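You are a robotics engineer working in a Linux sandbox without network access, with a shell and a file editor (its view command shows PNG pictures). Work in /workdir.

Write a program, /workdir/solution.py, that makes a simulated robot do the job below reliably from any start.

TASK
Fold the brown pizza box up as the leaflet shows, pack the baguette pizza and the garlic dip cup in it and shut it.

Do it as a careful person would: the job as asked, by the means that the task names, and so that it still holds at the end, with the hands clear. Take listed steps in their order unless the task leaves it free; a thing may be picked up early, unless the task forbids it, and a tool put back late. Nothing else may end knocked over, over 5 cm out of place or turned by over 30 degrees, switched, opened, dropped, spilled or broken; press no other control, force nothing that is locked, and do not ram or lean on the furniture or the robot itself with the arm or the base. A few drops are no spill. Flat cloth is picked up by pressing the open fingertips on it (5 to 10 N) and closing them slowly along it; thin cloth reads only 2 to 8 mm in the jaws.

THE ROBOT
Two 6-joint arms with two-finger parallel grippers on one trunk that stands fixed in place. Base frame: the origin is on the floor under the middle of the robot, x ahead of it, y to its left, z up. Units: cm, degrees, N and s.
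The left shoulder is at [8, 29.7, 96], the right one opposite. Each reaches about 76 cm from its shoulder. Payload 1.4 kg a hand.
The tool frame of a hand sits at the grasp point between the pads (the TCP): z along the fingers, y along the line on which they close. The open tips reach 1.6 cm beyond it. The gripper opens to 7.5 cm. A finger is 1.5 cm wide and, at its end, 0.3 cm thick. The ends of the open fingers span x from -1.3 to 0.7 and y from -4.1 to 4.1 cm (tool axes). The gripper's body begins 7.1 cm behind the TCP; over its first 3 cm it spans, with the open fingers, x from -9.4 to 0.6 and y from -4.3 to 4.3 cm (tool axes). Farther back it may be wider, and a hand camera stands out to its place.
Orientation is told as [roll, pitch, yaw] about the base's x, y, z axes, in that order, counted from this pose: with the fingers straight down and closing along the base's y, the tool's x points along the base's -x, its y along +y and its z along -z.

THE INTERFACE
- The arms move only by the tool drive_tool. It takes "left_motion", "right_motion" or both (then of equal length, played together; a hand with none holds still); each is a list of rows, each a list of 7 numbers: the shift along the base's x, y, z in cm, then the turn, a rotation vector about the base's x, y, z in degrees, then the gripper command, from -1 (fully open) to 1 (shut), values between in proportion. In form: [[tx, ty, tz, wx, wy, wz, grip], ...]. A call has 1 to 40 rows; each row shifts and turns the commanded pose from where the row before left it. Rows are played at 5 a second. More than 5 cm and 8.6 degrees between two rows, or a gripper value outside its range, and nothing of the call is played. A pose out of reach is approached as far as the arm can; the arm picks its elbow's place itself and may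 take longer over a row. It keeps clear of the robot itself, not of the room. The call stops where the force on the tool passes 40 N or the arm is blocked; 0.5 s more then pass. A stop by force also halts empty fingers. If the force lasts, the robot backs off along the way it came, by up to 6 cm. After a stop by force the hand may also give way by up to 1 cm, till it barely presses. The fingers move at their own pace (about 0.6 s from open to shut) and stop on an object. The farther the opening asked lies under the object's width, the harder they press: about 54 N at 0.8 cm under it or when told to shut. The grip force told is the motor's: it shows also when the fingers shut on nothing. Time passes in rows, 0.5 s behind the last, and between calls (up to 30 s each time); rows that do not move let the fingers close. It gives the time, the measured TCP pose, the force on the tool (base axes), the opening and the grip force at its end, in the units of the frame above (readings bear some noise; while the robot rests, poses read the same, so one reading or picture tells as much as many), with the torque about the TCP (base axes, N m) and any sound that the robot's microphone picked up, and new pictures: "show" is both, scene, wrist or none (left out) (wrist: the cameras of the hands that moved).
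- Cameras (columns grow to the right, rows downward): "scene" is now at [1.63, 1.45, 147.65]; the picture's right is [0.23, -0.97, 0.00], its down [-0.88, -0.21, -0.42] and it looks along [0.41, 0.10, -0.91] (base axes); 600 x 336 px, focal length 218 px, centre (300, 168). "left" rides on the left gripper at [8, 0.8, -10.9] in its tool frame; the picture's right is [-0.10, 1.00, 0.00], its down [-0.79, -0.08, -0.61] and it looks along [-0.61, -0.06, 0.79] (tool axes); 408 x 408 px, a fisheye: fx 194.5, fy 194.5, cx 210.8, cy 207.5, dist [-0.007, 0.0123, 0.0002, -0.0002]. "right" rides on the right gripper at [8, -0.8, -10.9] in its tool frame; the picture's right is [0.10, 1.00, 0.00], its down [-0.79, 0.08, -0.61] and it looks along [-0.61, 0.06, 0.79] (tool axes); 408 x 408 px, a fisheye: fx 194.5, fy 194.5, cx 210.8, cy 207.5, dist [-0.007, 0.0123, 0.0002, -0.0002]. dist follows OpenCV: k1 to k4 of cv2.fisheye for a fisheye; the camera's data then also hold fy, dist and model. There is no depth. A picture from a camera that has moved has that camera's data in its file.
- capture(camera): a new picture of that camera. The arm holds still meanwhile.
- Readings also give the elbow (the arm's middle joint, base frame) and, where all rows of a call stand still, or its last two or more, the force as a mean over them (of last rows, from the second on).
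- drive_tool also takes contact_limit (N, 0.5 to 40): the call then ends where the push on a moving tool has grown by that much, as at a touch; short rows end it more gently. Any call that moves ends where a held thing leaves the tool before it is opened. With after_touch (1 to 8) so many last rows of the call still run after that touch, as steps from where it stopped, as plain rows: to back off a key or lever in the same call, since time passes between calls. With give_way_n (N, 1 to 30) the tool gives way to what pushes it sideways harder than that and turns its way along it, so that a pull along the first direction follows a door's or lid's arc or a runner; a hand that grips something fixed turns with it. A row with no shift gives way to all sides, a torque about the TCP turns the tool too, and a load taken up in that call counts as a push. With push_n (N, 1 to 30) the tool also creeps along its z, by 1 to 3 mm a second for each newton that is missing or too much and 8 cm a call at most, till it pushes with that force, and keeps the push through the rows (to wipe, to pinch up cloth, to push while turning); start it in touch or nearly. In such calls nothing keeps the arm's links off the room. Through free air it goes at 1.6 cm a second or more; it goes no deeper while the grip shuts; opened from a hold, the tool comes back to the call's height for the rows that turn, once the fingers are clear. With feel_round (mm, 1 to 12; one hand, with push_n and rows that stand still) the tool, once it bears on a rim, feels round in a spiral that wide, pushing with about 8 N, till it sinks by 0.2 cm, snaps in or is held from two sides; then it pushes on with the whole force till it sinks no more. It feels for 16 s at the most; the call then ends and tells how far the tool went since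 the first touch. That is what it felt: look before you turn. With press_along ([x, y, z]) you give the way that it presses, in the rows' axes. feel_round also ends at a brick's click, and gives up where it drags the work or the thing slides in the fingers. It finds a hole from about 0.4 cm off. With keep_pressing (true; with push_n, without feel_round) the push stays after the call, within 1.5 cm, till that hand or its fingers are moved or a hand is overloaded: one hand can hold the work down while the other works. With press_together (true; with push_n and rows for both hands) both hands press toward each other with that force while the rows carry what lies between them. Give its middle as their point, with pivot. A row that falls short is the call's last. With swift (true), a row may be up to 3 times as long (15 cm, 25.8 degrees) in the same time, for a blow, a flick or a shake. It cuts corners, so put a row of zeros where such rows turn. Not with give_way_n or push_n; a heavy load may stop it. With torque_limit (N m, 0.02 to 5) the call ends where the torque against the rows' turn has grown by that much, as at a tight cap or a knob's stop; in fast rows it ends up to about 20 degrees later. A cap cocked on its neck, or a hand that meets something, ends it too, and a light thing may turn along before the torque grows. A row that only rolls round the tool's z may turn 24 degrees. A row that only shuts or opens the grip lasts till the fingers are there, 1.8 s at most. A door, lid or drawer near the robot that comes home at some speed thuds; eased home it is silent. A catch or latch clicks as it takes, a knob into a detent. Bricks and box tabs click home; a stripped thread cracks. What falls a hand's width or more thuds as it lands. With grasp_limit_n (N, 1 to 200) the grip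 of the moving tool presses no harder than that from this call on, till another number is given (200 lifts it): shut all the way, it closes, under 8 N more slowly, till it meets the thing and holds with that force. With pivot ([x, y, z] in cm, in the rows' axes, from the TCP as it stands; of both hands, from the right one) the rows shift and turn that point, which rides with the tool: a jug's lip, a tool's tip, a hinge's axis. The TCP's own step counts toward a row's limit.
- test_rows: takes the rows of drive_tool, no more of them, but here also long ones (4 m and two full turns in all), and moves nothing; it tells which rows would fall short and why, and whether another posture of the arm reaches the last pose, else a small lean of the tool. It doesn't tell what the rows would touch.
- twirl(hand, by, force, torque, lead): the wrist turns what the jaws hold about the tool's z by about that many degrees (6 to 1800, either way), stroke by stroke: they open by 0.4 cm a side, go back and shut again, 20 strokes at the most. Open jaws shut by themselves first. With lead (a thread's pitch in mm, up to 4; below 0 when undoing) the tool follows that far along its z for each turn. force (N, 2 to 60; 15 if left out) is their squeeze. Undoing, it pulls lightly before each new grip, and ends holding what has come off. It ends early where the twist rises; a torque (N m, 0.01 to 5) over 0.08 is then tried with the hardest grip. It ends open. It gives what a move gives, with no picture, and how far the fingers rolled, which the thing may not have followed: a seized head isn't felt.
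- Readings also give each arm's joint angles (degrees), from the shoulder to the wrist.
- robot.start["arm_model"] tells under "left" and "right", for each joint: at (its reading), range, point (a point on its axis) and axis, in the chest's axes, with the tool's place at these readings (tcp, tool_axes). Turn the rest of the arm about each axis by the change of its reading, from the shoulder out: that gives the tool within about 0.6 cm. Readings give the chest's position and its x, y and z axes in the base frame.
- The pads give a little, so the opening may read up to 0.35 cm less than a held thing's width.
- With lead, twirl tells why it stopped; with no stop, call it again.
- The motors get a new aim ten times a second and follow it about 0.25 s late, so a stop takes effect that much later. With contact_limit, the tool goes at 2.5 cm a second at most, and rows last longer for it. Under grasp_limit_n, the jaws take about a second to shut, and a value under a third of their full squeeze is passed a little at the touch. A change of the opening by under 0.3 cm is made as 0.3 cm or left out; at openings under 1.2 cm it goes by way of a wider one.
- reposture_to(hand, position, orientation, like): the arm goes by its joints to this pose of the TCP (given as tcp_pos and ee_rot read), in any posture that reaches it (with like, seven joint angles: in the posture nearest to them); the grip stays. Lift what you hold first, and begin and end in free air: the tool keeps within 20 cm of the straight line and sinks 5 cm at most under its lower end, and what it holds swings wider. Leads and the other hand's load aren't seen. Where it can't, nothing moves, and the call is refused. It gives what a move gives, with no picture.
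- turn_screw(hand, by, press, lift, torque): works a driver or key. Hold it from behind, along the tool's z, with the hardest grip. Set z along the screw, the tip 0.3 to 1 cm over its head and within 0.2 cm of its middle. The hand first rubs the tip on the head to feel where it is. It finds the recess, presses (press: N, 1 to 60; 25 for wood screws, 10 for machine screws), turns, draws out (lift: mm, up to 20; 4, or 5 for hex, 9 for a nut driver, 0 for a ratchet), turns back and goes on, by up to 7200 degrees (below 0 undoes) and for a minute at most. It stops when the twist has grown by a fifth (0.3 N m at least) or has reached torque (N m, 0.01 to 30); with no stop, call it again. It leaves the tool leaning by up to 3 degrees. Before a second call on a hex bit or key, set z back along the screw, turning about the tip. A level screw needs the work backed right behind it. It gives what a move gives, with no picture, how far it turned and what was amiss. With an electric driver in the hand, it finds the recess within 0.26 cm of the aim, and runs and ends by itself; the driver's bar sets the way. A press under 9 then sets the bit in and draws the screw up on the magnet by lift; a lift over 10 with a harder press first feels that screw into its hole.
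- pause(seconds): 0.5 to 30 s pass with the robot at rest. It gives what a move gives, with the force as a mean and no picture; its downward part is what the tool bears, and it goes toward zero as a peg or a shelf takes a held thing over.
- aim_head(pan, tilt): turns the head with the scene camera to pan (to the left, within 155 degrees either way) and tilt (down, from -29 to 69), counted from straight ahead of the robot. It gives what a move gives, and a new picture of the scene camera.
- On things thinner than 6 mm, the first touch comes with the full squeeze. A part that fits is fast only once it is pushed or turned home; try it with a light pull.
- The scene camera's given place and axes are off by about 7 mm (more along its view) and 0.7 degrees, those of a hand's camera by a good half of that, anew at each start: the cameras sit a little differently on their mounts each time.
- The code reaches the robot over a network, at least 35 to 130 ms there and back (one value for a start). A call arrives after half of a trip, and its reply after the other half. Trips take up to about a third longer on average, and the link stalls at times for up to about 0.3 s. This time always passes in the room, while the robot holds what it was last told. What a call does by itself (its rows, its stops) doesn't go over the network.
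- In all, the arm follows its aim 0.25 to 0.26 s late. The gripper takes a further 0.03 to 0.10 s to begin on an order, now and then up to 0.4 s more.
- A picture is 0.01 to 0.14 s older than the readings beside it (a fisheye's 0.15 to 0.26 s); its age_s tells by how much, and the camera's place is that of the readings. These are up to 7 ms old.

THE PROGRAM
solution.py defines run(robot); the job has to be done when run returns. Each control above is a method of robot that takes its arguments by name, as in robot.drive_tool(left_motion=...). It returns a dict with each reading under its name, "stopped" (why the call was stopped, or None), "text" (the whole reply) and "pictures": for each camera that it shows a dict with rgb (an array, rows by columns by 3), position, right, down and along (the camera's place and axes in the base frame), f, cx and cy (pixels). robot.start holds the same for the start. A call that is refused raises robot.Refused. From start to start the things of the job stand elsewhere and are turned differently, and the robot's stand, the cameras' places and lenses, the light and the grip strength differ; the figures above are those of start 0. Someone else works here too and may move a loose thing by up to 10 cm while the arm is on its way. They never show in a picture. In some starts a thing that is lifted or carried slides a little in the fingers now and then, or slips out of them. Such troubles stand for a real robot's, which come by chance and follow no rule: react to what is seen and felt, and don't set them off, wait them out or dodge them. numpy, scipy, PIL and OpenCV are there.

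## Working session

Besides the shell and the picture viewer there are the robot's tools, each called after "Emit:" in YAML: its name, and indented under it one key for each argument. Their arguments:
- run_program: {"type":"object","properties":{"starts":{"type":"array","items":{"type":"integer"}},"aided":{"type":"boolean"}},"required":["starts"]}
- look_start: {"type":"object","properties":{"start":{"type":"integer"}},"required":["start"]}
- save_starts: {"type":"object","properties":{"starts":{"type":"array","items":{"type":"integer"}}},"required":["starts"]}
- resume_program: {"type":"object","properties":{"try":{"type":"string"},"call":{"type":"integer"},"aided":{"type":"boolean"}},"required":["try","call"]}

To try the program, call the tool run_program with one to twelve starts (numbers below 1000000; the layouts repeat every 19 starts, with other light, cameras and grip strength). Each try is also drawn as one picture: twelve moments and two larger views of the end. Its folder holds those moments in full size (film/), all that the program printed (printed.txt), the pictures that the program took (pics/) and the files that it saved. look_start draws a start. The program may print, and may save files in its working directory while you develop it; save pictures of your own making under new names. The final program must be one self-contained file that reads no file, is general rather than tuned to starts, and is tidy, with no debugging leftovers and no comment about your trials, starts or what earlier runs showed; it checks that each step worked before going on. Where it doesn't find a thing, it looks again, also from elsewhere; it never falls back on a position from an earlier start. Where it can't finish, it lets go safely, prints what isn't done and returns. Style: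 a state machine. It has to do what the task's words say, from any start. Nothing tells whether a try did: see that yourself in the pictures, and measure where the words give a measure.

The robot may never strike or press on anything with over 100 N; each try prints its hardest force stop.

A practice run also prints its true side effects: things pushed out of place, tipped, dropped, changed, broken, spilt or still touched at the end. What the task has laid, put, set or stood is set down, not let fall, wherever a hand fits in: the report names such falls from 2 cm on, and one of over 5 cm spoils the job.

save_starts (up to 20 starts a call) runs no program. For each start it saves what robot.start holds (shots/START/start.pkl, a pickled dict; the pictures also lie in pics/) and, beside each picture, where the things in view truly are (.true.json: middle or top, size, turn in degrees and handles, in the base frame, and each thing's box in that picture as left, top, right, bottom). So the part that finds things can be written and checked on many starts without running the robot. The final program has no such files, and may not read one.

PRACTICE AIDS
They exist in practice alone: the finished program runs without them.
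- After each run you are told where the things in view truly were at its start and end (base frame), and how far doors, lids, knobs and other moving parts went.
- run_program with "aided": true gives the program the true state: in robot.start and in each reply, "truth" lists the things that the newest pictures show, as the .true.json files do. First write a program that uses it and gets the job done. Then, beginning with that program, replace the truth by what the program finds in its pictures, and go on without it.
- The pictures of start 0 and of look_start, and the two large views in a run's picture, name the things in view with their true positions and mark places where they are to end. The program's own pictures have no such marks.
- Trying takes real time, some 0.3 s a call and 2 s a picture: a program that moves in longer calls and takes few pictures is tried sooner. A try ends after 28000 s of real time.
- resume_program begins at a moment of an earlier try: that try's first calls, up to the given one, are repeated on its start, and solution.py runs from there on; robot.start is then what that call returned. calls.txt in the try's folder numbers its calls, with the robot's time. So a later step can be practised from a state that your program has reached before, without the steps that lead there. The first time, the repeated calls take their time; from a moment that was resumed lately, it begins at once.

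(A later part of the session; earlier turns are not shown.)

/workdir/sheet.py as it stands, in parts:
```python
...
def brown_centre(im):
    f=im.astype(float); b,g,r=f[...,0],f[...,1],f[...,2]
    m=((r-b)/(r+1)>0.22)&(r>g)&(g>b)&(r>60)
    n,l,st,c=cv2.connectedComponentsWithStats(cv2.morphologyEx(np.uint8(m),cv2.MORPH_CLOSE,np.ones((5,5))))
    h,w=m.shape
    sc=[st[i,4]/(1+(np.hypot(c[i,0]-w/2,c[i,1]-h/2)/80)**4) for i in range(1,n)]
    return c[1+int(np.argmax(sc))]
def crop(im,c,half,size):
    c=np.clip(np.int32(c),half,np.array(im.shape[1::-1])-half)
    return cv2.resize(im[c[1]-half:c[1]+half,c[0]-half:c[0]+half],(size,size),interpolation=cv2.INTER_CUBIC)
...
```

Emit:
run_program:
  starts: [161,162,163,164,165,166,167,168,169,170,171,172]

```text
start 161: the program ran to its end; ended at 1550 s after 575 calls; force stops 0; side effects: none; picture: runs/123_start161/film.png
truly, at the start (base frame, cm): brown pizza box middle [43.5, 11.6, 74.1], turned -3.0 degrees; baguette pizza middle [38.4, -13.2, 75.3], turned -17.0 degrees; brown pizza box inside top [43.5, 11.7, 74.3], turned -3.0 degrees; garlic dip cup middle [60.5, -10.7, 75.4], turned 27.0 degrees; brown pizza box left front ear middle [31.8, 0.2, 74.1], turned to -0.0 degrees (shut 90.0, open 0.0); brown pizza box inner wall middle [42.8, -5.1, 74.1], turned to 0.0 degrees (shut 90.0, open 0.0); brown pizza box wall top middle [42.9, -2.6, 74.1], turned to 0.0 degrees (shut 90.0, open 0.0); brown pizza box front wall middle [43.0, -0.1, 74.1], turned to -0.0 degrees (shut 90.0, open 0.0); brown pizza box left lid wing middle [34.4, 35.2, 74.1], turned to 0.0 degrees (shut 90.0, open 0.0); brown pizza box lid flap middle [45.1, 45.2, 74.1], turned to 0.0 degrees (shut 90.0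, open 0.0); brown pizza box left side middle [32.3, 12.1, 74.1], turned to 0.0 degrees (shut 90.0, open 0.0); brown pizza box lid middle [44.6, 34.5, 74.1], turned to 0.0 degrees (shut 90.0, open 0.0); brown pizza box left back ear middle [32.9, 23.7, 74.1], turned to 0.0 degrees (shut 90.0, open 0.0); brown pizza box right front ear middle [54.2, -0.9, 74.1], turned to -0.0 degrees (shut 90.0, open 0.0); brown pizza box back wall middle [44.1, 23.3, 74.1], turned to -0.0 degrees (shut 90.0, open 0.0); brown pizza box right side middle [54.7, 11.0, 74.1], turned to 0.0 degrees (shut 90.0, open 0.0)
truly, at the end (base frame, cm): brown pizza box middle [42.2, 10.3, 74.1], turned 1.0 degrees; brown pizza box inside top [42.2, 10.4, 74.3], turned 1.0 degrees; brown pizza box left back ear middle [35.4, 19.3, 76.3], turned to 90.3 degrees (shut 90.0, open 0.0); brown pizza box back wall middle [42.0, 19.9, 76.3], turned to 87.6 degrees (shut 90.0, open 0.0)
truly, parts that move: brown pizza box left front ear turns from 90 (shut) to 0 (open) degrees: -0 at the start, -36 to 151.1 on the way, 89.5 at the end; brown pizza box inner wall turns from 90 (shut) to 0 (open) degrees: 0 at the start, 0 to 109.1 on the way, 97.8 at the end; brown pizza box wall top turns from 90 (shut) to 0 (open) degrees: 0 at the start, 0 to 98.1 on the way, 81.1 at the end; brown pizza box front wall turns from 90 (shut) to 0 (open) degrees: -0 at the start, -0 to 90.8 on the way, 89.4 at the end; brown pizza box left lid wing turns from 90 (shut) to 0 (open) degrees: 0 at the start, -0.3 to 150.3 on the way, 88.6 at the end; brown pizza box lid flap turns from 90 (shut) to 0 (open) degrees: 0 at the start, -7.4 to 119.4 on the way, 85.2 at the end; brown pizza box left side turns from 90 (shut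) to 0 (open) degrees: 0 at the start, 0 to 148.5 on the way, 89.4 at the end; brown pizza box lid turns from 90 (shut) to 0 (open) degrees: 0 at the start, -0.1 to 94.5 on the way, 94.5 at the end
The box is folded, packed and shut.

start 162: the program ran to its end; ended at 1699 s after 642 calls; force stops 1, the hardest at 40 N; side effects: none; picture: runs/123_start162/film.png
truly, at the start (base frame, cm): brown pizza box middle [34.5, 10.6, 74.1], turned -26.0 degrees; baguette pizza middle [28.2, -17.6, 75.3], turned -13.0 degrees; brown pizza box inside top [34.6, 10.8, 74.3], turned -26.0 degrees; garlic dip cup middle [45.2, -21.9, 75.4], turned 39.0 degrees; brown pizza box left side middle [24.4, 15.6, 74.1], turned to 0.0 degrees (shut 90.0, open 0.0); brown pizza box left front ear middle [19.1, 4.9, 74.1], turned to -0.0 degrees (shut 90.0, open 0.0); brown pizza box front wall middle [29.2, 0.1, 74.1], turned to -0.0 degrees (shut 90.0, open 0.0); brown pizza box wall top middle [28.1, -2.1, 74.1], turned to 0.0 degrees (shut 90.0, open 0.0); brown pizza box inner wall middle [27.0, -4.3, 74.1], turned to 0.0 degrees (shut 90.0, open 0.0); brown pizza box right front ear middle [39.2, -5.1, 74.1], turned to -0.0 degrees (shut 90.0, open 0.0); brown pizza box right side middle [44.5, 5.6, 74.1], turned to 0.0 degrees (shut 90.0, open 0.0); brown pizza box left back ear middle [29.7, 26.0, 74.1], turned to 0.0 degrees (shut 90.0, open 0.0); brown pizza box back wall middle [39.7, 21.1, 74.1], turned to -0.0 degrees (shut 90.0, open 0.0); brown pizza box right back ear middle [49.7, 16.1, 74.1], turned to 0.0 degrees (shut 90.0, open 0.0); brown pizza box lid middle [44.7, 31.1, 74.1], turned to 0.0 degrees (shut 90.0, open 0.0); brown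 pizza box left lid wing middle [35.6, 36.0, 74.1], turned to 0.0 degrees (shut 90.0, open 0.0)
truly, at the end (base frame, cm): brown pizza box middle [43.2, 7.3, 74.1], turned 10.0 degrees; brown pizza box inside top [43.2, 7.5, 74.3], turned 10.0 degrees; folded green t-shirt middle [39.2, 80.8, 76.9], turned -89.0 degrees
truly, parts that move: brown pizza box left side turns from 90 (shut) to 0 (open) degrees: 0 at the start, 0 to 154.3 on the way, 89.9 at the end; brown pizza box left front ear turns from 90 (shut) to 0 (open) degrees: -0 at the start, -57 to 154.6 on the way, 89.5 at the end; brown pizza box front wall turns from 90 (shut) to 0 (open) degrees: -0 at the start, -0.1 to 90.6 on the way, 89.4 at the end; brown pizza box wall top turns from 90 (shut) to 0 (open) degrees: 0 at the start, 0 to 98 on the way, 82.7 at the end; brown pizza box inner wall turns from 90 (shut) to 0 (open) degrees: 0 at the start, -1.3 to 109 on the way, 96.3 at the end; brown pizza box right front ear turns from 90 (shut) to 0 (open) degrees: -0 at the start, -37.3 to 152.5 on the way, 89.5 at the end; brown pizza box right side turns from 90 (shut) to 0 (open) degrees: 0 at the start, 0 to 150.5 on the way, 89.5 at the end; brown pizza box left back ear turns from 90 (shut) to 0 (open) degrees: 0 at the start, -57 to 168.5 on the way, 89.4 at the end
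The box is folded, packed and shut.

start 163: the program ran to its end; ended at 1910 s after 728 calls; force stops 0; side effects: none; picture: runs/123_start163/film.png
truly, at the start (base frame, cm): brown pizza box middle [39.0, 11.8, 74.1], turned -16.0 degrees; baguette pizza middle [40.6, -14.3, 75.3], turned 107.0 degrees; brown pizza box inside top [39.1, 12.0, 74.3], turned -16.0 degrees; garlic dip cup middle [65.2, -0.2, 75.4], turned -2.0 degrees; brown pizza box inner wall middle [34.5, -4.2, 74.1], turned to 0.0 degrees (shut 90.0, open 0.0); brown pizza box wall top middle [35.1, -1.8, 74.1], turned to 0.0 degrees (shut 90.0, open 0.0); brown pizza box left side middle [28.2, 14.9, 74.1], turned to 0.0 degrees (shut 90.0, open 0.0); brown pizza box front wall middle [35.8, 0.6, 74.1], turned to -0.0 degrees (shut 90.0, open 0.0); brown pizza box left back ear middle [31.5, 26.1, 74.1], turned to 0.0 degrees (shut 90.0, open 0.0); brown pizza box left front ear middle [25.0, 3.4, 74.1], turned to -0.0 degrees (shut 90.0, open 0.0); brown pizza box right front ear middle [46.5, -2.7, 74.1], turned to -0.0 degrees (shut 90.0, open 0.0); brown pizza box back wall middle [42.2, 23.1, 74.1], turned to -0.0 degrees (shut 90.0, open 0.0); brown pizza box left lid wing middle [35.5, 37.0, 74.1], turned to 0.0 degrees (shut 90.0, open 0.0); brown pizza box right side middle [49.8, 8.8, 74.1], turned to 0.0 degrees (shut 90.0, open 0.0); brown pizza box lid middle [45.3, 33.9, 74.1], turned to 0.0 degrees (shut 90.0, open 0.0); brown pizza box right back ear middle [53.0, 20.0, 74.1], turned to 0.0 degrees (shut 90.0, open 0.0)
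truly, at the end (base frame, cm): brown pizza box inside top [37.5, 7.7, 74.3], turned 9.0 degrees; brown pizza box left back ear middle [29.6, 15.6, 76.3], turned to 90.9 degrees (shut 90.0, open 0.0); brown pizza box back wall middle [36.1, 17.0, 76.3], turned to 88.1 degrees (shut 90.0, open 0.0)
truly, parts that move: brown pizza box inner wall turns from 90 (shut) to 0 (open) degrees: 0 at the start, 0 to 109.5 on the way, 96.4 at the end; brown pizza box wall top turns from 90 (shut) to 0 (open) degrees: 0 at the start, 0 to 97.5 on the way, 82.5 at the end; brown pizza box left side turns from 90 (shut) to 0 (open) degrees: 0 at the start, 0 to 145.9 on the way, 89.4 at the end; brown pizza box front wall turns from 90 (shut) to 0 (open) degrees: -0 at the start, -0.1 to 90.9 on the way, 89.4 at the end; brown pizza box left back ear turns from 90 (shut) to 0 (open) degrees: 0 at the start, -27.5 to 160.9 on the way, 90.9 at the end; brown pizza box left front ear turns from 90 (shut) to 0 (open) degrees: -0 at the start, -27.5 to 156.3 on the way, 89.7 at the end; brown pizza box right front ear turns from 90 (shut) to 0 (open) degrees: -0 at the start, -42.7 to 164.3 on the way, 89.5 at the end; brown pizza box back wall turns from 90 (shut) to 0 (open) degrees: -0 at the start, -0 to 90.6 on the way, 88.1 at the end
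pack: the cup has been moved
The box is folded, packed and shut.

start 164: the program ran to its end; ended at 1688 s after 628 calls; force stops 0; side effects: none; picture: runs/123_start164/film.png
truly, at the start (base frame, cm): brown pizza box middle [48.6, 17.3, 74.1], turned -16.0 degrees; baguette pizza middle [46.9, -7.4, 75.3], turned -160.0 degrees; brown pizza box inside top [48.7, 17.5, 74.3], turned -16.0 degrees; garlic dip cup middle [65.4, 2.3, 75.4], turned 54.0 degrees; brown pizza box left side middle [37.8, 20.4, 74.1], turned to 0.0 degrees (shut 90.0, open 0.0); brown pizza box left front ear middle [34.6, 8.9, 74.1], turned to -0.0 degrees (shut 90.0, open 0.0); brown pizza box left back ear middle [41.0, 31.6, 74.1], turned to 0.0 degrees (shut 90.0, open 0.0); brown pizza box front wall middle [45.4, 6.0, 74.1], turned to -0.0 degrees (shut 90.0, open 0.0); brown pizza box back wall middle [51.8, 28.6, 74.1], turned to -0.0 degrees (shut 90.0, open 0.0); brown pizza box wall top middle [44.7, 3.6, 74.1], turned to 0.0 degrees (shut 90.0, open 0.0); brown pizza box inner wall middle [44.1, 1.3, 74.1], turned to 0.0 degrees (shut 90.0, open 0.0); brown pizza box left lid wing middle [45.1, 42.5, 74.1], turned to 0.0 degrees (shut 90.0, open 0.0); brown pizza box right side middle [59.4, 14.3, 74.1], turned to 0.0 degrees (shut 90.0, open 0.0); brown pizza box right front ear middle [56.1, 2.8, 74.1], turned to -0.0 degrees (shut 90.0, open 0.0); brown pizza box lid middle [54.9, 39.4, 74.1], turned to 0.0 degrees (shut 90.0, open 0.0); brown pizza box right back ear middle [62.6, 25.5, 74.1], turned to 0.0 degrees (shut 90.0, open 0.0)
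truly, at the end (base frame, cm): brown pizza box middle [43.3, 12.9, 74.1], turned 0.0 degrees; brown pizza box inside top [43.3, 13.1, 74.3], turned 0.0 degrees; brown pizza box left back ear middle [36.6, 22.1, 76.3], turned to 91.4 degrees (shut 90.0, open 0.0); brown pizza box back wall middle [43.3, 22.5, 76.3], turned to 88.5 degrees (shut 90.0, open 0.0)
truly, parts that move: brown pizza box left side turns from 90 (shut) to 0 (open) degrees: 0 at the start, 0 to 143.7 on the way, 89.5 at the end; brown pizza box left front ear turns from 90 (shut) to 0 (open) degrees: -0 at the start, -21.3 to 154.9 on the way, 89.5 at the end; brown pizza box left back ear turns from 90 (shut) to 0 (open) degrees: 0 at the start, -21.3 to 172 on the way, 91.4 at the end; brown pizza box front wall turns from 90 (shut) to 0 (open) degrees: -0 at the start, -0.1 to 91.2 on the way, 89.4 at the end; brown pizza box back wall turns from 90 (shut) to 0 (open) degrees: -0 at the start, -0 to 90.6 on the way, 88.5 at the end; brown pizza box wall top turns from 90 (shut) to 0 (open) degrees: 0 at the start, 0 to 97.2 on the way, 81.4 at the end; brown pizza box inner wall turns from 90 (shut) to 0 (open) degrees: 0 at the start, 0 to 109.1 on the way, 97.5 at the end; brown pizza box left lid wing turns from 90 (shut) to 0 (open) degrees: 0 at the start, -0.3 to 150.1 on the way, 88.6 at the end
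The box is folded, packed and shut.

start 165: the program ran to its end; ended at 1457 s after 552 calls; force stops 0; side effects: none; picture: runs/123_start165/film.png
truly, at the start (base frame, cm): brown pizza box middle [43.5, 12.5, 74.1], turned 3.0 degrees; baguette pizza middle [39.5, -15.5, 75.3], turned 109.0 degrees; brown pizza box inside top [43.5, 12.6, 74.3], turned 3.0 degrees; garlic dip cup middle [62.0, -10.5, 75.4], turned 31.0 degrees; brown pizza box inner wall middle [44.4, -4.2, 74.1], turned to 0.0 degrees (shut 90.0, open 0.0); brown pizza box wall top middle [44.2, -1.7, 74.1], turned to 0.0 degrees (shut 90.0, open 0.0); brown pizza box left front ear middle [32.9, 0.0, 74.1], turned to -0.0 degrees (shut 90.0, open 0.0); brown pizza box front wall middle [44.1, 0.7, 74.1], turned to -0.0 degrees (shut 90.0, open 0.0); brown pizza box left lid wing middle [32.1, 35.1, 74.1], turned to 0.0 degrees (shut 90.0, open 0.0); brown pizza box lid flap middle [41.8, 46.1, 74.1], turned to 0.0 degrees (shut 90.0, open 0.0); brown pizza box lid middle [42.3, 35.4, 74.1], turned to 0.0 degrees (shut 90.0, open 0.0); brown pizza box right front ear middle [55.3, 1.1, 74.1], turned to -0.0 degrees (shut 90.0, open 0.0); brown pizza box left back ear middle [31.7, 23.5, 74.1], turned to 0.0 degrees (shut 90.0, open 0.0); brown pizza box left side middle [32.3, 11.9, 74.1], turned to 0.0 degrees (shut 90.0, open 0.0); brown pizza box back wall middle [42.9, 24.2, 74.1], turned to -0.0 degrees (shut 90.0, open 0.0); brown pizza box right lid wing middle [52.6, 36.2, 74.1], turned to 0.0 degrees (shut 90.0, open 0.0)
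truly, at the end (base frame, cm): brown pizza box middle [42.7, 10.1, 74.1], turned -1.0 degrees; brown pizza box inside top [42.7, 10.2, 74.3], turned -1.0 degrees; brown pizza box left back ear middle [36.2, 19.4, 76.3], turned to 91.5 degrees (shut 90.0, open 0.0)
truly, parts that move: brown pizza box inner wall turns from 90 (shut) to 0 (open) degrees: 0 at the start, 0 to 109 on the way, 97.3 at the end; brown pizza box wall top turns from 90 (shut) to 0 (open) degrees: 0 at the start, 0 to 98.1 on the way, 81.6 at the end; brown pizza box left front ear turns from 90 (shut) to 0 (open) degrees: -0 at the start, -31.5 to 152.3 on the way, 89.5 at the end; brown pizza box front wall turns from 90 (shut) to 0 (open) degrees: -0 at the start, -0.1 to 90.8 on the way, 89.4 at the end; brown pizza box left lid wing turns from 90 (shut) to 0 (open) degrees: 0 at the start, -0.2 to 150 on the way, 88.4 at the end; brown pizza box lid flap turns from 90 (shut) to 0 (open) degrees: 0 at the start, -6.9 to 121.2 on the way, 86.3 at the end; brown pizza box lid turns from 90 (shut) to 0 (open) degrees: 0 at the start, -0.1 to 93.6 on the way, 93.6 at the end; brown pizza box right front ear turns from 90 (shut) to 0 (open) degrees: -0 at the start, -27.9 to 155.4 on the way, 89.5 at the end
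The box is folded, packed and shut.

start 166: the program ran to its end; ended at 1593 s after 601 calls; force stops 0; side effects: none; picture: runs/123_start166/film.png
truly, at the start (base frame, cm): brown pizza box middle [42.3, 7.5, 74.1], turned 5.0 degrees; baguette pizza middle [42.9, -18.7, 75.3], turned 151.0 degrees; brown pizza box inside top [42.3, 7.6, 74.3], turned 5.0 degrees; garlic dip cup middle [59.8, -13.9, 75.4], turned -13.0 degrees; brown pizza box left back ear middle [30.2, 18.1, 74.1], turned to 0.0 degrees (shut 90.0, open 0.0); brown pizza box left side middle [31.2, 6.5, 74.1], turned to 0.0 degrees (shut 90.0, open 0.0); brown pizza box back wall middle [41.3, 19.2, 74.1], turned to -0.0 degrees (shut 90.0, open 0.0); brown pizza box inner wall middle [43.8, -9.1, 74.1], turned to 0.0 degrees (shut 90.0, open 0.0); brown pizza box left front ear middle [32.2, -5.4, 74.1], turned to -0.0 degrees (shut 90.0, open 0.0); brown pizza box left lid wing middle [30.1, 29.7, 74.1], turned to 0.0 degrees (shut 90.0, open 0.0); brown pizza box wall top middle [43.6, -6.7, 74.1], turned to 0.0 degrees (shut 90.0, open 0.0); brown pizza box front wall middle [43.4, -4.2, 74.1], turned to -0.0 degrees (shut 90.0, open 0.0); brown pizza box lid middle [40.4, 30.3, 74.1], turned to 0.0 degrees (shut 90.0, open 0.0); brown pizza box right back ear middle [52.5, 20.1, 74.1], turned to 0.0 degrees (shut 90.0, open 0.0); brown pizza box right side middle [53.5, 8.4, 74.1], turned to 0.0 degrees (shut 90.0, open 0.0); brown pizza box right lid wing middle [50.6, 31.5, 74.1], turned to 0.0 degrees (shut 90.0, open 0.0)
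truly, at the end (base frame, cm): brown pizza box middle [44.7, 6.6, 74.1], turned -3.0 degrees; brown pizza box inside top [44.7, 6.8, 74.3], turned -3.0 degrees
truly, parts that move: brown pizza box left back ear turns from 90 (shut) to 0 (open) degrees: 0 at the start, -44.4 to 169.4 on the way, 91 at the end; brown pizza box left side turns from 90 (shut) to 0 (open) degrees: 0 at the start, 0 to 150.6 on the way, 89.5 at the end; brown pizza box back wall turns from 90 (shut) to 0 (open) degrees: -0 at the start, -0 to 90.6 on the way, 88.1 at the end; brown pizza box inner wall turns from 90 (shut) to 0 (open) degrees: 0 at the start, -0.1 to 109.8 on the way, 98.9 at the end; brown pizza box left front ear turns from 90 (shut) to 0 (open) degrees: -0 at the start, -44.5 to 152.6 on the way, 89.5 at the end; brown pizza box left lid wing turns from 90 (shut) to 0 (open) degrees: 0 at the start, -0.7 to 150.1 on the way, 88.3 at the end; brown pizza box wall top turns from 90 (shut) to 0 (open) degrees: 0 at the start, 0 to 98.2 on the way, 80.1 at the end; brown pizza box front wall turns from 90 (shut) to 0 (open) degrees: -0 at the start, -0.1 to 90.7 on the way, 89.4 at the end
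fold_ears: cannot see how the bear- stands
The box is folded, packed and shut.

start 167: the program ran to its end; ended at 1613 s after 610 calls; force stops 0; side effects: none; picture: runs/123_start167/film.png
truly, at the start (base frame, cm): brown pizza box middle [38.2, 20.7, 74.1], turned 2.0 degrees; baguette pizza middle [28.8, -8.0, 75.3], turned -141.0 degrees; brown pizza box inside top [38.2, 20.9, 74.3], turned 2.0 degrees; garlic dip cup middle [46.4, -4.7, 75.4], turned -157.0 degrees; brown pizza box left back ear middle [26.5, 31.9, 74.1], turned to 0.0 degrees (shut 90.0, open 0.0); brown pizza box left side middle [27.0, 20.3, 74.1], turned to 0.0 degrees (shut 90.0, open 0.0); brown pizza box back wall middle [37.7, 32.4, 74.1], turned to -0.0 degrees (shut 90.0, open 0.0); brown pizza box left lid wing middle [27.0, 43.5, 74.1], turned to 0.0 degrees (shut 90.0, open 0.0); brown pizza box left front ear middle [27.4, 8.3, 74.1], turned to -0.0 degrees (shut 90.0, open 0.0); brown pizza box lid middle [37.3, 43.6, 74.1], turned to 0.0 degrees (shut 90.0, open 0.0); brown pizza box front wall middle [38.6, 9.0, 74.1], turned to -0.0 degrees (shut 90.0, open 0.0); brown pizza box right back ear middle [48.9, 32.8, 74.1], turned to 0.0 degrees (shut 90.0, open 0.0); brown pizza box right side middle [49.4, 21.1, 74.1], turned to 0.0 degrees (shut 90.0, open 0.0); brown pizza box wall top middle [38.7, 6.5, 74.1], turned to 0.0 degrees (shut 90.0, open 0.0); brown pizza box inner wall middle [38.8, 4.0, 74.1], turned to 0.0 degrees (shut 90.0, open 0.0); brown pizza box right lid wing middle [47.5, 44.3, 74.1], turned to 0.0 degrees (shut 90.0, open 0.0)
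truly, at the end (base frame, cm): brown pizza box inside top [41.5, 11.7, 74.3], turned 4.0 degrees; brown pizza box back wall middle [40.8, 21.2, 76.3], turned to 87.2 degrees (shut 90.0, open 0.0)
truly, parts that move: brown pizza box left back ear turns from 90 (shut) to 0 (open) degrees: 0 at the start, -53.1 to 169.4 on the way, 89.4 at the end; brown pizza box left side turns from 90 (shut) to 0 (open) degrees: 0 at the start, 0 to 152.9 on the way, 90.4 at the end; brown pizza box back wall turns from 90 (shut) to 0 (open) degrees: -0 at the start, -0 to 90.6 on the way, 87.2 at the end; brown pizza box left lid wing turns from 90 (shut) to 0 (open) degrees: 0 at the start, -0.1 to 150.5 on the way, 88 at the end; brown pizza box left front ear turns from 90 (shut) to 0 (open) degrees: -0 at the start, -53.1 to 154.3 on the way, 89.6 at the end; brown pizza box lid turns from 90 (shut) to 0 (open) degrees: 0 at the start, -0.1 to 94.9 on the way, 94.9 at the end; brown pizza box front wall turns from 90 (shut) to 0 (open) degrees: -0 at the start, -0.1 to 90.8 on the way, 89.4 at the end; brown pizza box right back ear turns from 90 (shut) to 0 (open) degrees: 0 at the start, -48.2 to 163 on the way, 89.4 at the end
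The box is folded, packed and shut.

start 168: the program ran to its end; ended at 1541 s after 607 calls; force stops 0; side effects: none; picture: runs/123_start168/film.png
truly, at the start (base frame, cm): brown pizza box middle [45.1, 22.0, 74.1], turned 18.0 degrees; baguette pizza middle [49.3, -10.5, 75.3], turned 20.0 degrees; brown pizza box inside top [45.1, 22.2, 74.3], turned 18.0 degrees; garlic dip cup middle [52.3, -1.1, 75.4], turned 179.0 degrees; brown pizza box left back ear middle [30.9, 29.7, 74.1], turned to 0.0 degrees (shut 90.0, open 0.0); brown pizza box left side middle [34.5, 18.6, 74.1], turned to 0.0 degrees (shut 90.0, open 0.0); brown pizza box back wall middle [41.5, 33.2, 74.1], turned to -0.0 degrees (shut 90.0, open 0.0); brown pizza box left lid wing middle [28.2, 40.9, 74.1], turned to 0.0 degrees (shut 90.0, open 0.0); brown pizza box left front ear middle [38.2, 7.2, 74.1], turned to -0.0 degrees (shut 90.0, open 0.0); brown pizza box lid middle [38.0, 43.8, 74.1], turned to 0.0 degrees (shut 90.0, open 0.0); brown pizza box front wall middle [48.8, 10.9, 74.1], turned to -0.0 degrees (shut 90.0, open 0.0); brown pizza box right back ear middle [52.2, 36.6, 74.1], turned to 0.0 degrees (shut 90.0, open 0.0); brown pizza box right side middle [55.8, 25.5, 74.1], turned to 0.0 degrees (shut 90.0, open 0.0); brown pizza box wall top middle [49.6, 8.5, 74.1], turned to 0.0 degrees (shut 90.0, open 0.0); brown pizza box inner wall middle [50.3, 6.2, 74.1], turned to 0.0 degrees (shut 90.0, open 0.0); brown pizza box right lid wing middle [47.7, 47.3, 74.1], turned to 0.0 degrees (shut 90.0, open 0.0)
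truly, at the end (base frame, cm): brown pizza box middle [41.4, 12.8, 74.1], turned 4.0 degrees; brown pizza box inside top [41.4, 13.0, 74.3], turned 4.0 degrees; brown pizza box left back ear middle [34.1, 21.4, 76.3], turned to 90.8 degrees (shut 90.0, open 0.0); brown pizza box back wall middle [40.7, 22.4, 76.3], turned to 88.0 degrees (shut 90.0, open 0.0)
truly, parts that move: brown pizza box left back ear turns from 90 (shut) to 0 (open) degrees: 0 at the start, -29.6 to 165.8 on the way, 90.8 at the end; brown pizza box left side turns from 90 (shut) to 0 (open) degrees: 0 at the start, 0 to 147.1 on the way, 89.4 at the end; brown pizza box back wall turns from 90 (shut) to 0 (open) degrees: -0 at the start, -0 to 90.6 on the way, 88 at the end; brown pizza box left lid wing turns from 90 (shut) to 0 (open) degrees: 0 at the start, -0.3 to 149.7 on the way, 88.5 at the end; brown pizza box left front ear turns from 90 (shut) to 0 (open) degrees: -0 at the start, -29.6 to 149.9 on the way, 89.5 at the end; brown pizza box lid turns from 90 (shut) to 0 (open) degrees: 0 at the start, -0.7 to 94.1 on the way, 94.1 at the end; brown pizza box front wall turns from 90 (shut) to 0 (open) degrees: -0 at the start, -0 to 91 on the way, 89.4 at the end; brown pizza box right back ear turns from 90 (shut) to 0 (open) degrees: 0 at the start, -46.8 to 152.6 on the way, 89.4 at the end
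The box is folded, packed and shut.

start 169: the program ran to its end; ended at 1509 s after 600 calls; force stops 0; side effects: none; picture: runs/123_start169/film.png
truly, at the start (base frame, cm): brown pizza box middle [42.3, 20.7, 74.1], turned 12.0 degrees; baguette pizza middle [34.1, -9.8, 75.3], turned 177.0 degrees; brown pizza box inside top [42.3, 20.9, 74.3], turned 12.0 degrees; garlic dip cup middle [59.6, -11.3, 75.4], turned -24.0 degrees; brown pizza box left side middle [31.3, 18.5, 74.1], turned to 0.0 degrees (shut 90.0, open 0.0); brown pizza box left back ear middle [29.0, 29.9, 74.1], turned to 0.0 degrees (shut 90.0, open 0.0); brown pizza box back wall middle [40.0, 32.2, 74.1], turned to -0.0 degrees (shut 90.0, open 0.0); brown pizza box left lid wing middle [27.6, 41.4, 74.1], turned to 0.0 degrees (shut 90.0, open 0.0); brown pizza box left front ear middle [33.7, 6.8, 74.1], turned to -0.0 degrees (shut 90.0, open 0.0); brown pizza box lid middle [37.7, 43.2, 74.1], turned to 0.0 degrees (shut 90.0, open 0.0); brown pizza box front wall middle [44.6, 9.2, 74.1], turned to -0.0 degrees (shut 90.0, open 0.0); brown pizza box right side middle [53.3, 22.9, 74.1], turned to 0.0 degrees (shut 90.0, open 0.0); brown pizza box right back ear middle [50.9, 34.4, 74.1], turned to 0.0 degrees (shut 90.0, open 0.0); brown pizza box wall top middle [45.1, 6.8, 74.1], turned to 0.0 degrees (shut 90.0, open 0.0); brown pizza box inner wall middle [45.6, 4.4, 74.1], turned to 0.0 degrees (shut 90.0, open 0.0); brown pizza box right lid wing middle [47.7, 45.5, 74.1], turned to 0.0 degrees (shut 90.0, open 0.0)
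truly, at the end (base frame, cm): brown pizza box middle [41.5, 8.9, 74.1], turned 9.0 degrees; brown pizza box inside top [41.5, 9.0, 74.3], turned 9.0 degrees; brown pizza box left back ear middle [33.6, 16.8, 76.3], turned to 92.5 degrees (shut 90.0, open 0.0)
truly, parts that move: brown pizza box left side turns from 90 (shut) to 0 (open) degrees: 0 at the start, 0 to 148.2 on the way, 89.4 at the end; brown pizza box left back ear turns from 90 (shut) to 0 (open) degrees: 0 at the start, -34.6 to 172 on the way, 92.5 at the end; brown pizza box back wall turns from 90 (shut) to 0 (open) degrees: -0 at the start, -0 to 90.7 on the way, 89.1 at the end; brown pizza box left lid wing turns from 90 (shut) to 0 (open) degrees: 0 at the start, 0 to 150.7 on the way, 88.7 at the end; brown pizza box left front ear turns from 90 (shut) to 0 (open) degrees: -0 at the start, -34.7 to 156.2 on the way, 89.5 at the end; brown pizza box lid turns from 90 (shut) to 0 (open) degrees: 0 at the start, -0.1 to 93 on the way, 93 at the end; brown pizza box front wall turns from 90 (shut) to 0 (open) degrees: -0 at the start, -0.1 to 90.7 on the way, 89.4 at the end; brown pizza box right side turns from 90 (shut) to 0 (open) degrees: 0 at the start, 0 to 149.8 on the way, 89.4 at the end
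The box is folded, packed and shut.

start 170: the program ran to its end; ended at 1571 s after 590 calls; force stops 0; side effects: none; picture: runs/123_start170/film.png
truly, at the start (base frame, cm): brown pizza box middle [51.8, 13.3, 74.1], turned 23.0 degrees; baguette pizza middle [61.2, -16.1, 75.3], turned -153.0 degrees; brown pizza box inside top [51.7, 13.4, 74.3], turned 23.0 degrees; garlic dip cup middle [42.5, -14.6, 75.4], turned -89.0 degrees; brown pizza box lid flap middle [38.5, 44.2, 74.1], turned to 0.0 degrees (shut 90.0, open 0.0); brown pizza box lid middle [42.7, 34.4, 74.1], turned to 0.0 degrees (shut 90.0, open 0.0); brown pizza box left lid wing middle [33.2, 30.6, 74.1], turned to 0.0 degrees (shut 90.0, open 0.0); brown pizza box right lid wing middle [52.0, 38.7, 74.1], turned to 0.0 degrees (shut 90.0, open 0.0); brown pizza box back wall middle [47.1, 24.1, 74.1], turned to -0.0 degrees (shut 90.0, open 0.0); brown pizza box left back ear middle [36.9, 19.6, 74.1], turned to 0.0 degrees (shut 90.0, open 0.0); brown pizza box right back ear middle [57.5, 28.4, 74.1], turned to 0.0 degrees (shut 90.0, open 0.0)
truly, at the end (base frame, cm): brown pizza box middle [44.7, 10.1, 74.1], turned -4.0 degrees; brown pizza box inside top [44.8, 10.3, 74.3], turned -4.0 degrees; brown pizza box left back ear middle [38.7, 19.7, 76.3], turned to 90.9 degrees (shut 90.0, open 0.0)
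truly, parts that move: brown pizza box lid flap turns from 90 (shut) to 0 (open) degrees: 0 at the start, -7.5 to 121.8 on the way, 86 at the end; brown pizza box lid turns from 90 (shut) to 0 (open) degrees: 0 at the start, -0.7 to 93.9 on the way, 93.9 at the end; brown pizza box left lid wing turns from 90 (shut) to 0 (open) degrees: 0 at the start, -0.4 to 149.4 on the way, 88.1 at the end; brown pizza box right lid wing turns from 90 (shut) to 0 (open) degrees: 0 at the start, 0 to 148.9 on the way, 88 at the end; brown pizza box back wall turns from 90 (shut) to 0 (open) degrees: -0 at the start, -0 to 90.6 on the way, 88.2 at the end; brown pizza box left back ear turns from 90 (shut) to 0 (open) degrees: 0 at the start, -39.1 to 159.7 on the way, 90.9 at the end; brown pizza box right back ear turns from 90 (shut) to 0 (open) degrees: 0 at the start, -31.2 to 162.2 on the way, 90.9 at the end; brown pizza box right side turns from 90 (shut) to 0 (open) degrees: 0 at the start, 0 to 149.1 on the way, 89.4 at the end
The box is folded, packed and shut.

start 171: the program ran to its end; ended at 1861 s after 689 calls; force stops 1, the hardest at 40 N; side effects: none; picture: runs/123_start171/film.png
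truly, at the start (base frame, cm): brown pizza box middle [40.0, 25.4, 74.1], turned -15.0 degrees; baguette pizza middle [43.1, -3.2, 75.3], turned -5.0 degrees; brown pizza box inside top [40.0, 25.6, 74.3], turned -15.0 degrees; garlic dip cup middle [61.0, 14.1, 75.4], turned 53.0 degrees; brown pizza box left side middle [29.1, 28.3, 74.1], turned to 0.0 degrees (shut 90.0, open 0.0); brown pizza box left front ear middle [26.1, 16.8, 74.1], turned to -0.0 degrees (shut 90.0, open 0.0); brown pizza box left back ear middle [32.2, 39.6, 74.1], turned to 0.0 degrees (shut 90.0, open 0.0); brown pizza box front wall middle [36.9, 14.1, 74.1], turned to -0.0 degrees (shut 90.0, open 0.0); brown pizza box back wall middle [43.0, 36.8, 74.1], turned to -0.0 degrees (shut 90.0, open 0.0); brown pizza box wall top middle [36.3, 11.7, 74.1], turned to 0.0 degrees (shut 90.0, open 0.0); brown pizza box inner wall middle [35.7, 9.3, 74.1], turned to 0.0 degrees (shut 90.0, open 0.0); brown pizza box right side middle [50.8, 22.5, 74.1], turned to 0.0 degrees (shut 90.0, open 0.0); brown pizza box left lid wing middle [36.1, 50.5, 74.1], turned to 0.0 degrees (shut 90.0, open 0.0); brown pizza box right front ear middle [47.7, 11.0, 74.1], turned to -0.0 degrees (shut 90.0, open 0.0); brown pizza box right back ear middle [53.8, 33.8, 74.1], turned to 0.0 degrees (shut 90.0, open 0.0); brown pizza box lid middle [45.9, 47.6, 74.1], turned to 0.0 degrees (shut 90.0, open 0.0)
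truly, at the end (base frame, cm): brown pizza box middle [41.3, 12.7, 74.1], turned 3.0 degrees; brown pizza box inside top [41.3, 12.9, 74.3], turned 3.0 degrees; brown pizza box left back ear middle [34.2, 21.6, 76.3], turned to 90.5 degrees (shut 90.0, open 0.0); brown pizza box back wall middle [40.8, 22.4, 76.3], turned to 87.7 degrees (shut 90.0, open 0.0)
truly, parts that move: brown pizza box left side turns from 90 (shut) to 0 (open) degrees: 0 at the start, 0 to 148.4 on the way, 89.5 at the end; brown pizza box left front ear turns from 90 (shut) to 0 (open) degrees: -0 at the start, -35.7 to 153.4 on the way, 89.5 at the end; brown pizza box left back ear turns from 90 (shut) to 0 (open) degrees: 0 at the start, -35.7 to 164.4 on the way, 90.5 at the end; brown pizza box front wall turns from 90 (shut) to 0 (open) degrees: -0 at the start, -0.1 to 90.6 on the way, 89.4 at the end; brown pizza box back wall turns from 90 (shut) to 0 (open) degrees: -0 at the start, -0 to 90.6 on the way, 87.7 at the end; brown pizza box wall top turns from 90 (shut) to 0 (open) degrees: 0 at the start, 0 to 98.1 on the way, 80 at the end; brown pizza box inner wall turns from 90 (shut) to 0 (open) degrees: 0 at the start, -0.1 to 109.3 on the way, 98.9 at the end; brown pizza box right side turns from 90 (shut) to 0 (open) degrees: 0 at the start, 0 to 149.9 on the way, 89.5 at the end
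raise_sides: the side- does not stay bent
The box is folded, packed and shut.

start 172: the program ran to its end; ended at 1553 s after 615 calls; force stops 1, the hardest at 40 N; side effects: none; picture: runs/123_start172/film.png
truly, at the start (base frame, cm): brown pizza box middle [48.4, 15.7, 74.1], turned -8.0 degrees; baguette pizza middle [40.5, -15.4, 75.3], turned 47.0 degrees; brown pizza box inside top [48.5, 15.9, 74.3], turned -8.0 degrees; garlic dip cup middle [66.9, -14.9, 75.4], turned 3.0 degrees; brown pizza box left lid wing middle [41.6, 40.1, 74.1], turned to 0.0 degrees (shut 90.0, open 0.0); brown pizza box left front ear middle [35.7, 5.5, 74.1], turned to -0.0 degrees (shut 90.0, open 0.0); brown pizza box inner wall middle [46.1, -0.8, 74.1], turned to 0.0 degrees (shut 90.0, open 0.0); brown pizza box wall top middle [46.4, 1.6, 74.1], turned to 0.0 degrees (shut 90.0, open 0.0); brown pizza box left back ear middle [39.0, 28.8, 74.1], turned to 0.0 degrees (shut 90.0, open 0.0); brown pizza box front wall middle [46.8, 4.1, 74.1], turned to -0.0 degrees (shut 90.0, open 0.0); brown pizza box lid flap middle [53.2, 49.0, 74.1], turned to 0.0 degrees (shut 90.0, open 0.0); brown pizza box lid middle [51.7, 38.4, 74.1], turned to 0.0 degrees (shut 90.0, open 0.0); brown pizza box left side middle [37.3, 17.3, 74.1], turned to 0.0 degrees (shut 90.0, open 0.0); brown pizza box right front ear middle [57.8, 2.3, 74.1], turned to -0.0 degrees (shut 90.0, open 0.0); brown pizza box back wall middle [50.1, 27.3, 74.1], turned to -0.0 degrees (shut 90.0, open 0.0)
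truly, at the end (base frame, cm): brown pizza box middle [42.0, 8.0, 74.1], turned 8.0 degrees; brown pizza box inside top [41.9, 8.2, 74.3], turned 8.0 degrees; brown pizza box left back ear middle [34.2, 16.3, 76.3], turned to 89.8 degrees (shut 90.0, open 0.0)
truly, parts that move: brown pizza box left lid wing turns from 90 (shut) to 0 (open) degrees: 0 at the start, 0 to 150.4 on the way, 88.4 at the end; brown pizza box left front ear turns from 90 (shut) to 0 (open) degrees: -0 at the start, -28 to 151.4 on the way, 89.5 at the end; brown pizza box inner wall turns from 90 (shut) to 0 (open) degrees: 0 at the start, 0 to 109.5 on the way, 98.1 at the end; brown pizza box wall top turns from 90 (shut) to 0 (open) degrees: 0 at the start, 0 to 97.8 on the way, 80.8 at the end; brown pizza box left back ear turns from 90 (shut) to 0 (open) degrees: 0 at the start, -27.9 to 171 on the way, 89.8 at the end; brown pizza box front wall turns from 90 (shut) to 0 (open) degrees: -0 at the start, -0.1 to 90.7 on the way, 89.4 at the end; brown pizza box lid flap turns from 90 (shut) to 0 (open) degrees: 0 at the start, -8.8 to 119.6 on the way, 84.8 at the end; brown pizza box lid turns from 90 (shut) to 0 (open) degrees: 0 at the start, -0.7 to 94.8 on the way, 94.8 at the end
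The box is folded, packed and shut.
```

```bash
cd /workdir && cat sheet.py && python3 sheet.py 123 161 162 163 164 165 166 167 168 169 170 171 172
```

```text
import sys,glob,cv2,json,numpy as np
run=sys.argv[1]; starts=sys.argv[2:]
def brown_centre(im):
    f=im.astype(float); b,g,r=f[...,0],f[...,1],f[...,2]
    m=((r-b)/(r+1)>0.22)&(r>g)&(g>b)&(r>60)
    n,l,st,c=cv2.connectedComponentsWithStats(cv2.morphologyEx(np.uint8(m),cv2.MORPH_CLOSE,np.ones((5,5))))
    h,w=m.shape
    sc=[st[i,4]/(1+(np.hypot(c[i,0]-w/2,c[i,1]-h/2)/80)**4) for i in range(1,n)]
    return c[1+int(np.argmax(sc))]
def crop(im,c,half,size):
    c=np.clip(np.int32(c),half,np.array(im.shape[1::-1])-half)
    return cv2.resize(im[c[1]-half:c[1]+half,c[0]-half:c[0]+half],(size,size),interpolation=cv2.INTER_CUBIC)
rows=[]
for s in starts:
    d=f'runs/{run}_start{s}'
    sc=sorted(glob.glob(d+'/pics/*_scene.png')); wr=sorted(glob.glob(d+'/pics/*_left.png')+glob.glob(d+'/pics/*_right.png'))
    a=cv2.imread(sc[-3]); b=cv2.imread(sc[-1]); e=cv2.imread(sorted(glob.glob(d+'/film/*.png'))[-1]); w=cv2.imread(wr[-1])
    c=brown_centre(b)
    ims=[crop(a,c,70,300),crop(e,brown_centre(e),50,300),crop(w,(210,150),120,300)[::-1,::-1].copy()]
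    cv2.putText(ims[0],s,(5,22),0,0.8,(0,0,255),2)
    rows.append(np.hstack(ims))
while len(rows)%2: rows.append(rows[0]*0)
cv2.imwrite('view/sheet.png',np.vstack([np.hstack(rows[i:i+2]) for i in range(0,len(rows),2)]))
```

View /workdir/view/sheet.png

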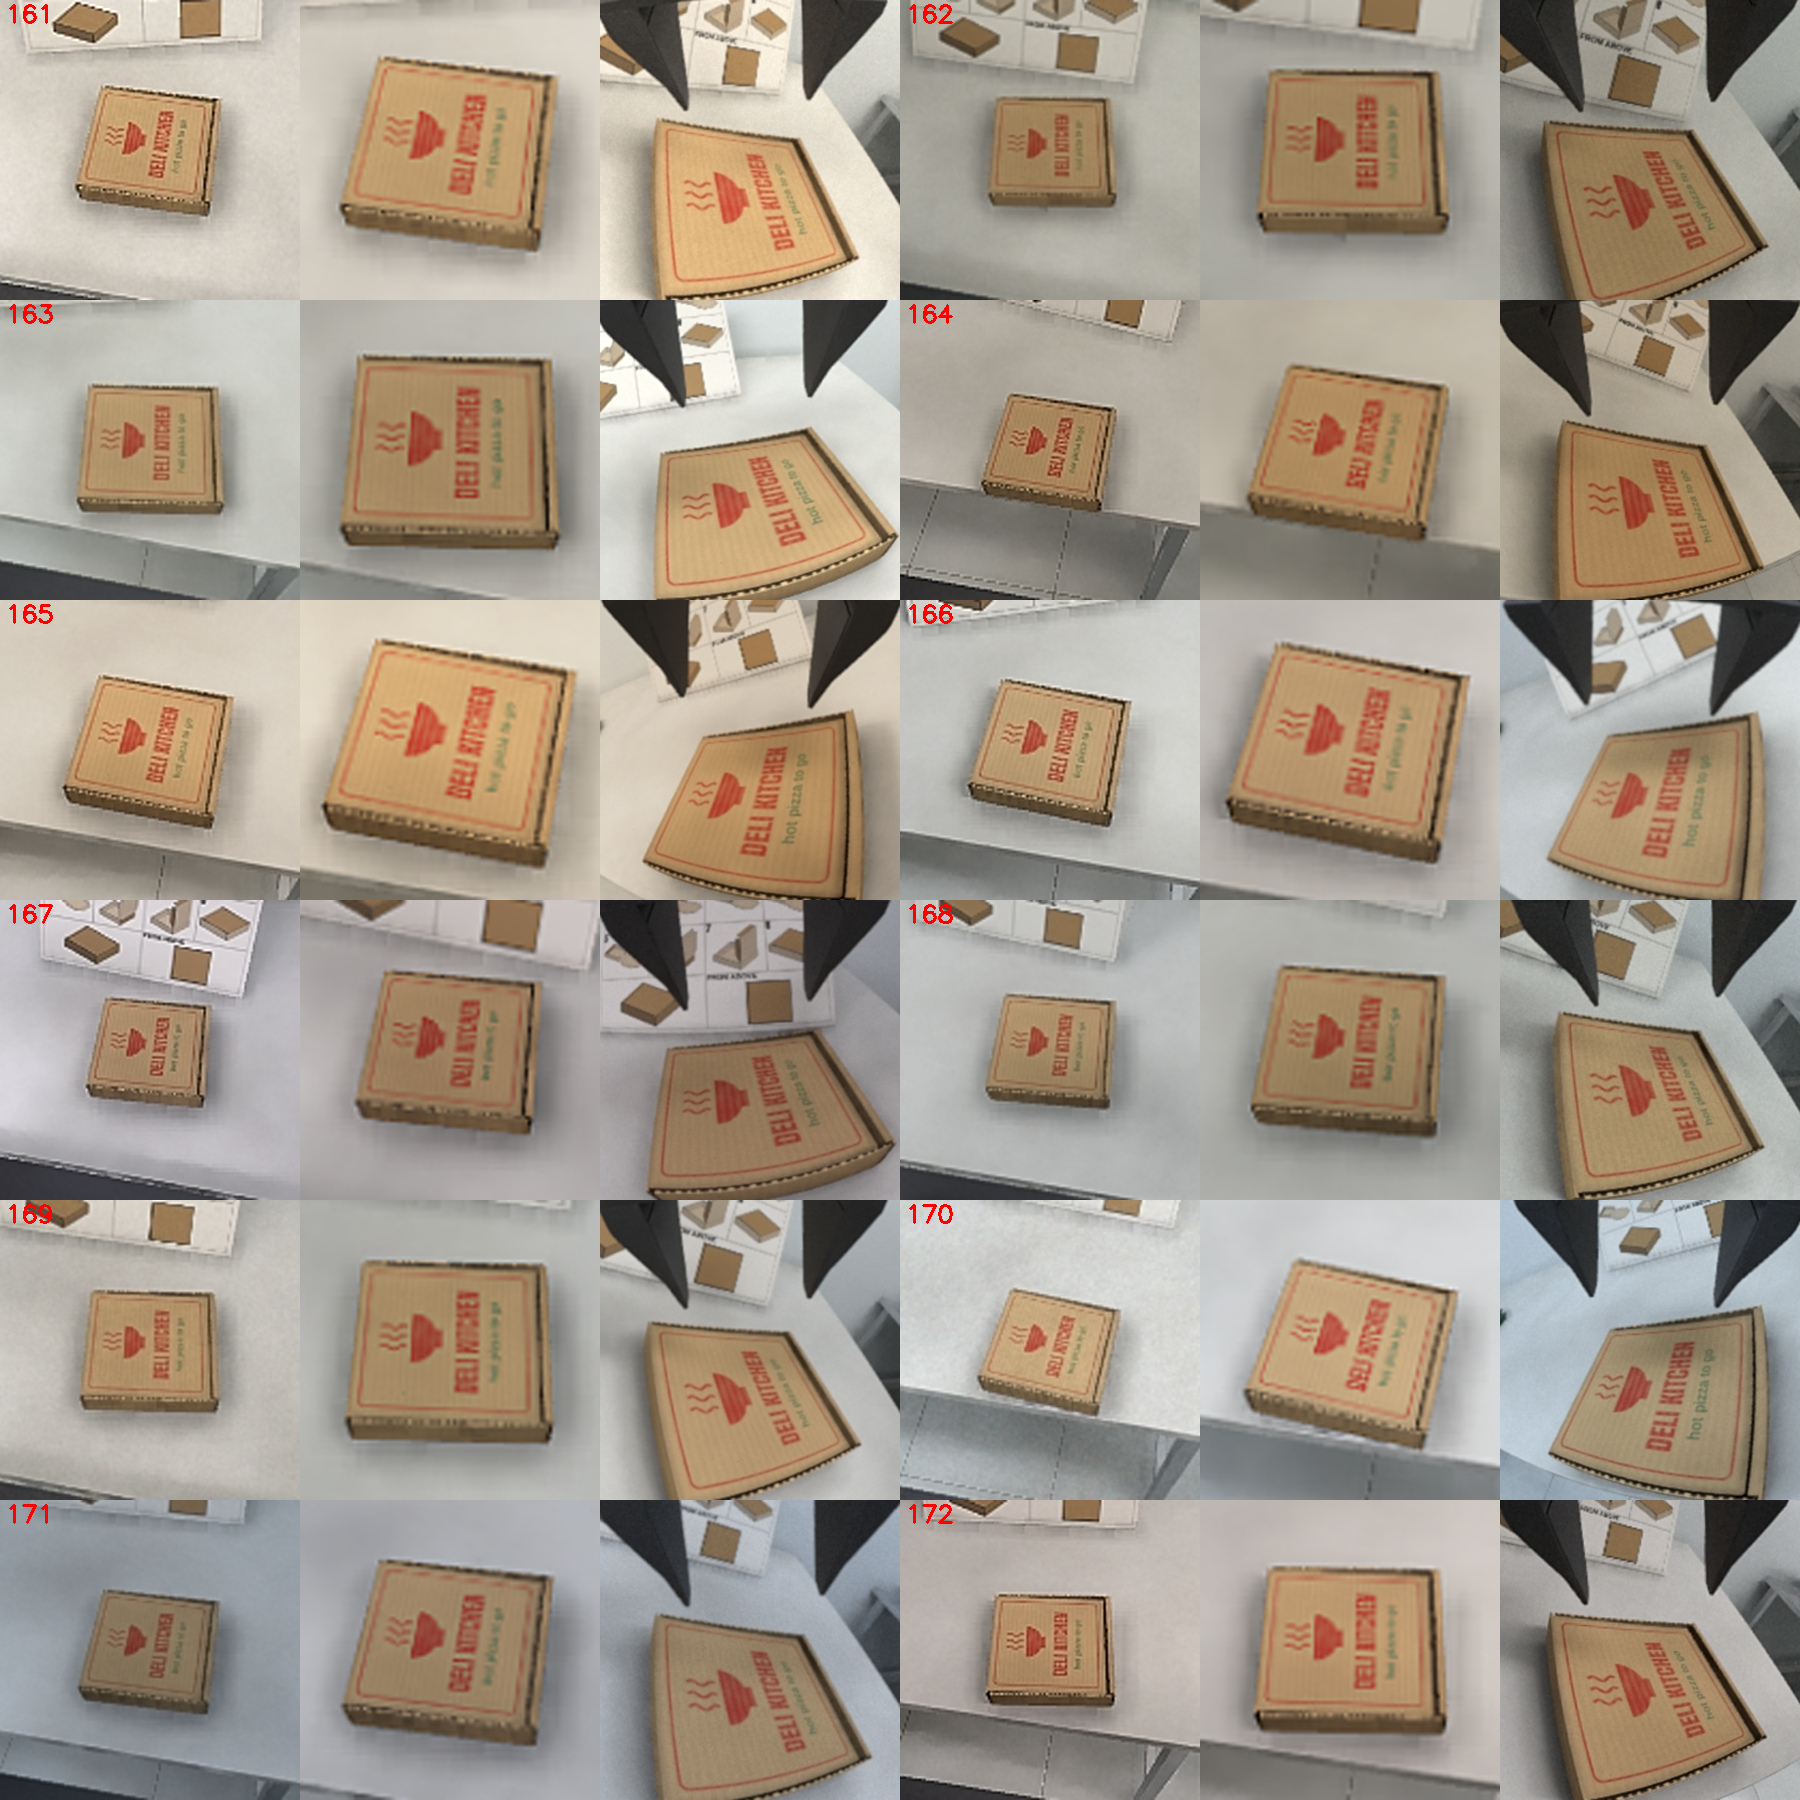

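```bash
cd /workdir && cat > sheet2.py <<'E'
import sys,glob,cv2,numpy as np
src=open('sheet.py').read().split('rows=[]')[0]
exec(src)
rows=[]
for s in starts:
    d=f'runs/{run}_start{s}'
    sc=sorted(glob.glob(d+'/pics/*_scene.png'))
    c=brown_centre(cv2.imread(sc[-1]))
    ims=[crop(cv2.imread(sc[k]),c-[10,0],65,300) for k in (-6,-5,-4)]
    cv2.putText(ims[0],s,(5,22),0,0.8,(0,0,255),2)
    rows.append(np.hstack(ims))
while len(rows)%2: rows.append(rows[0]*0)
cv2.imwrite('view/sheet2.png',np.vstack([np.hstack(rows[i:i+2]) for i in range(0,len(rows),2)]))
E
python3 sheet2.py 123 161 162 163 164 165 166 167 168 169 170 171 172
```

```text
(no output)
```

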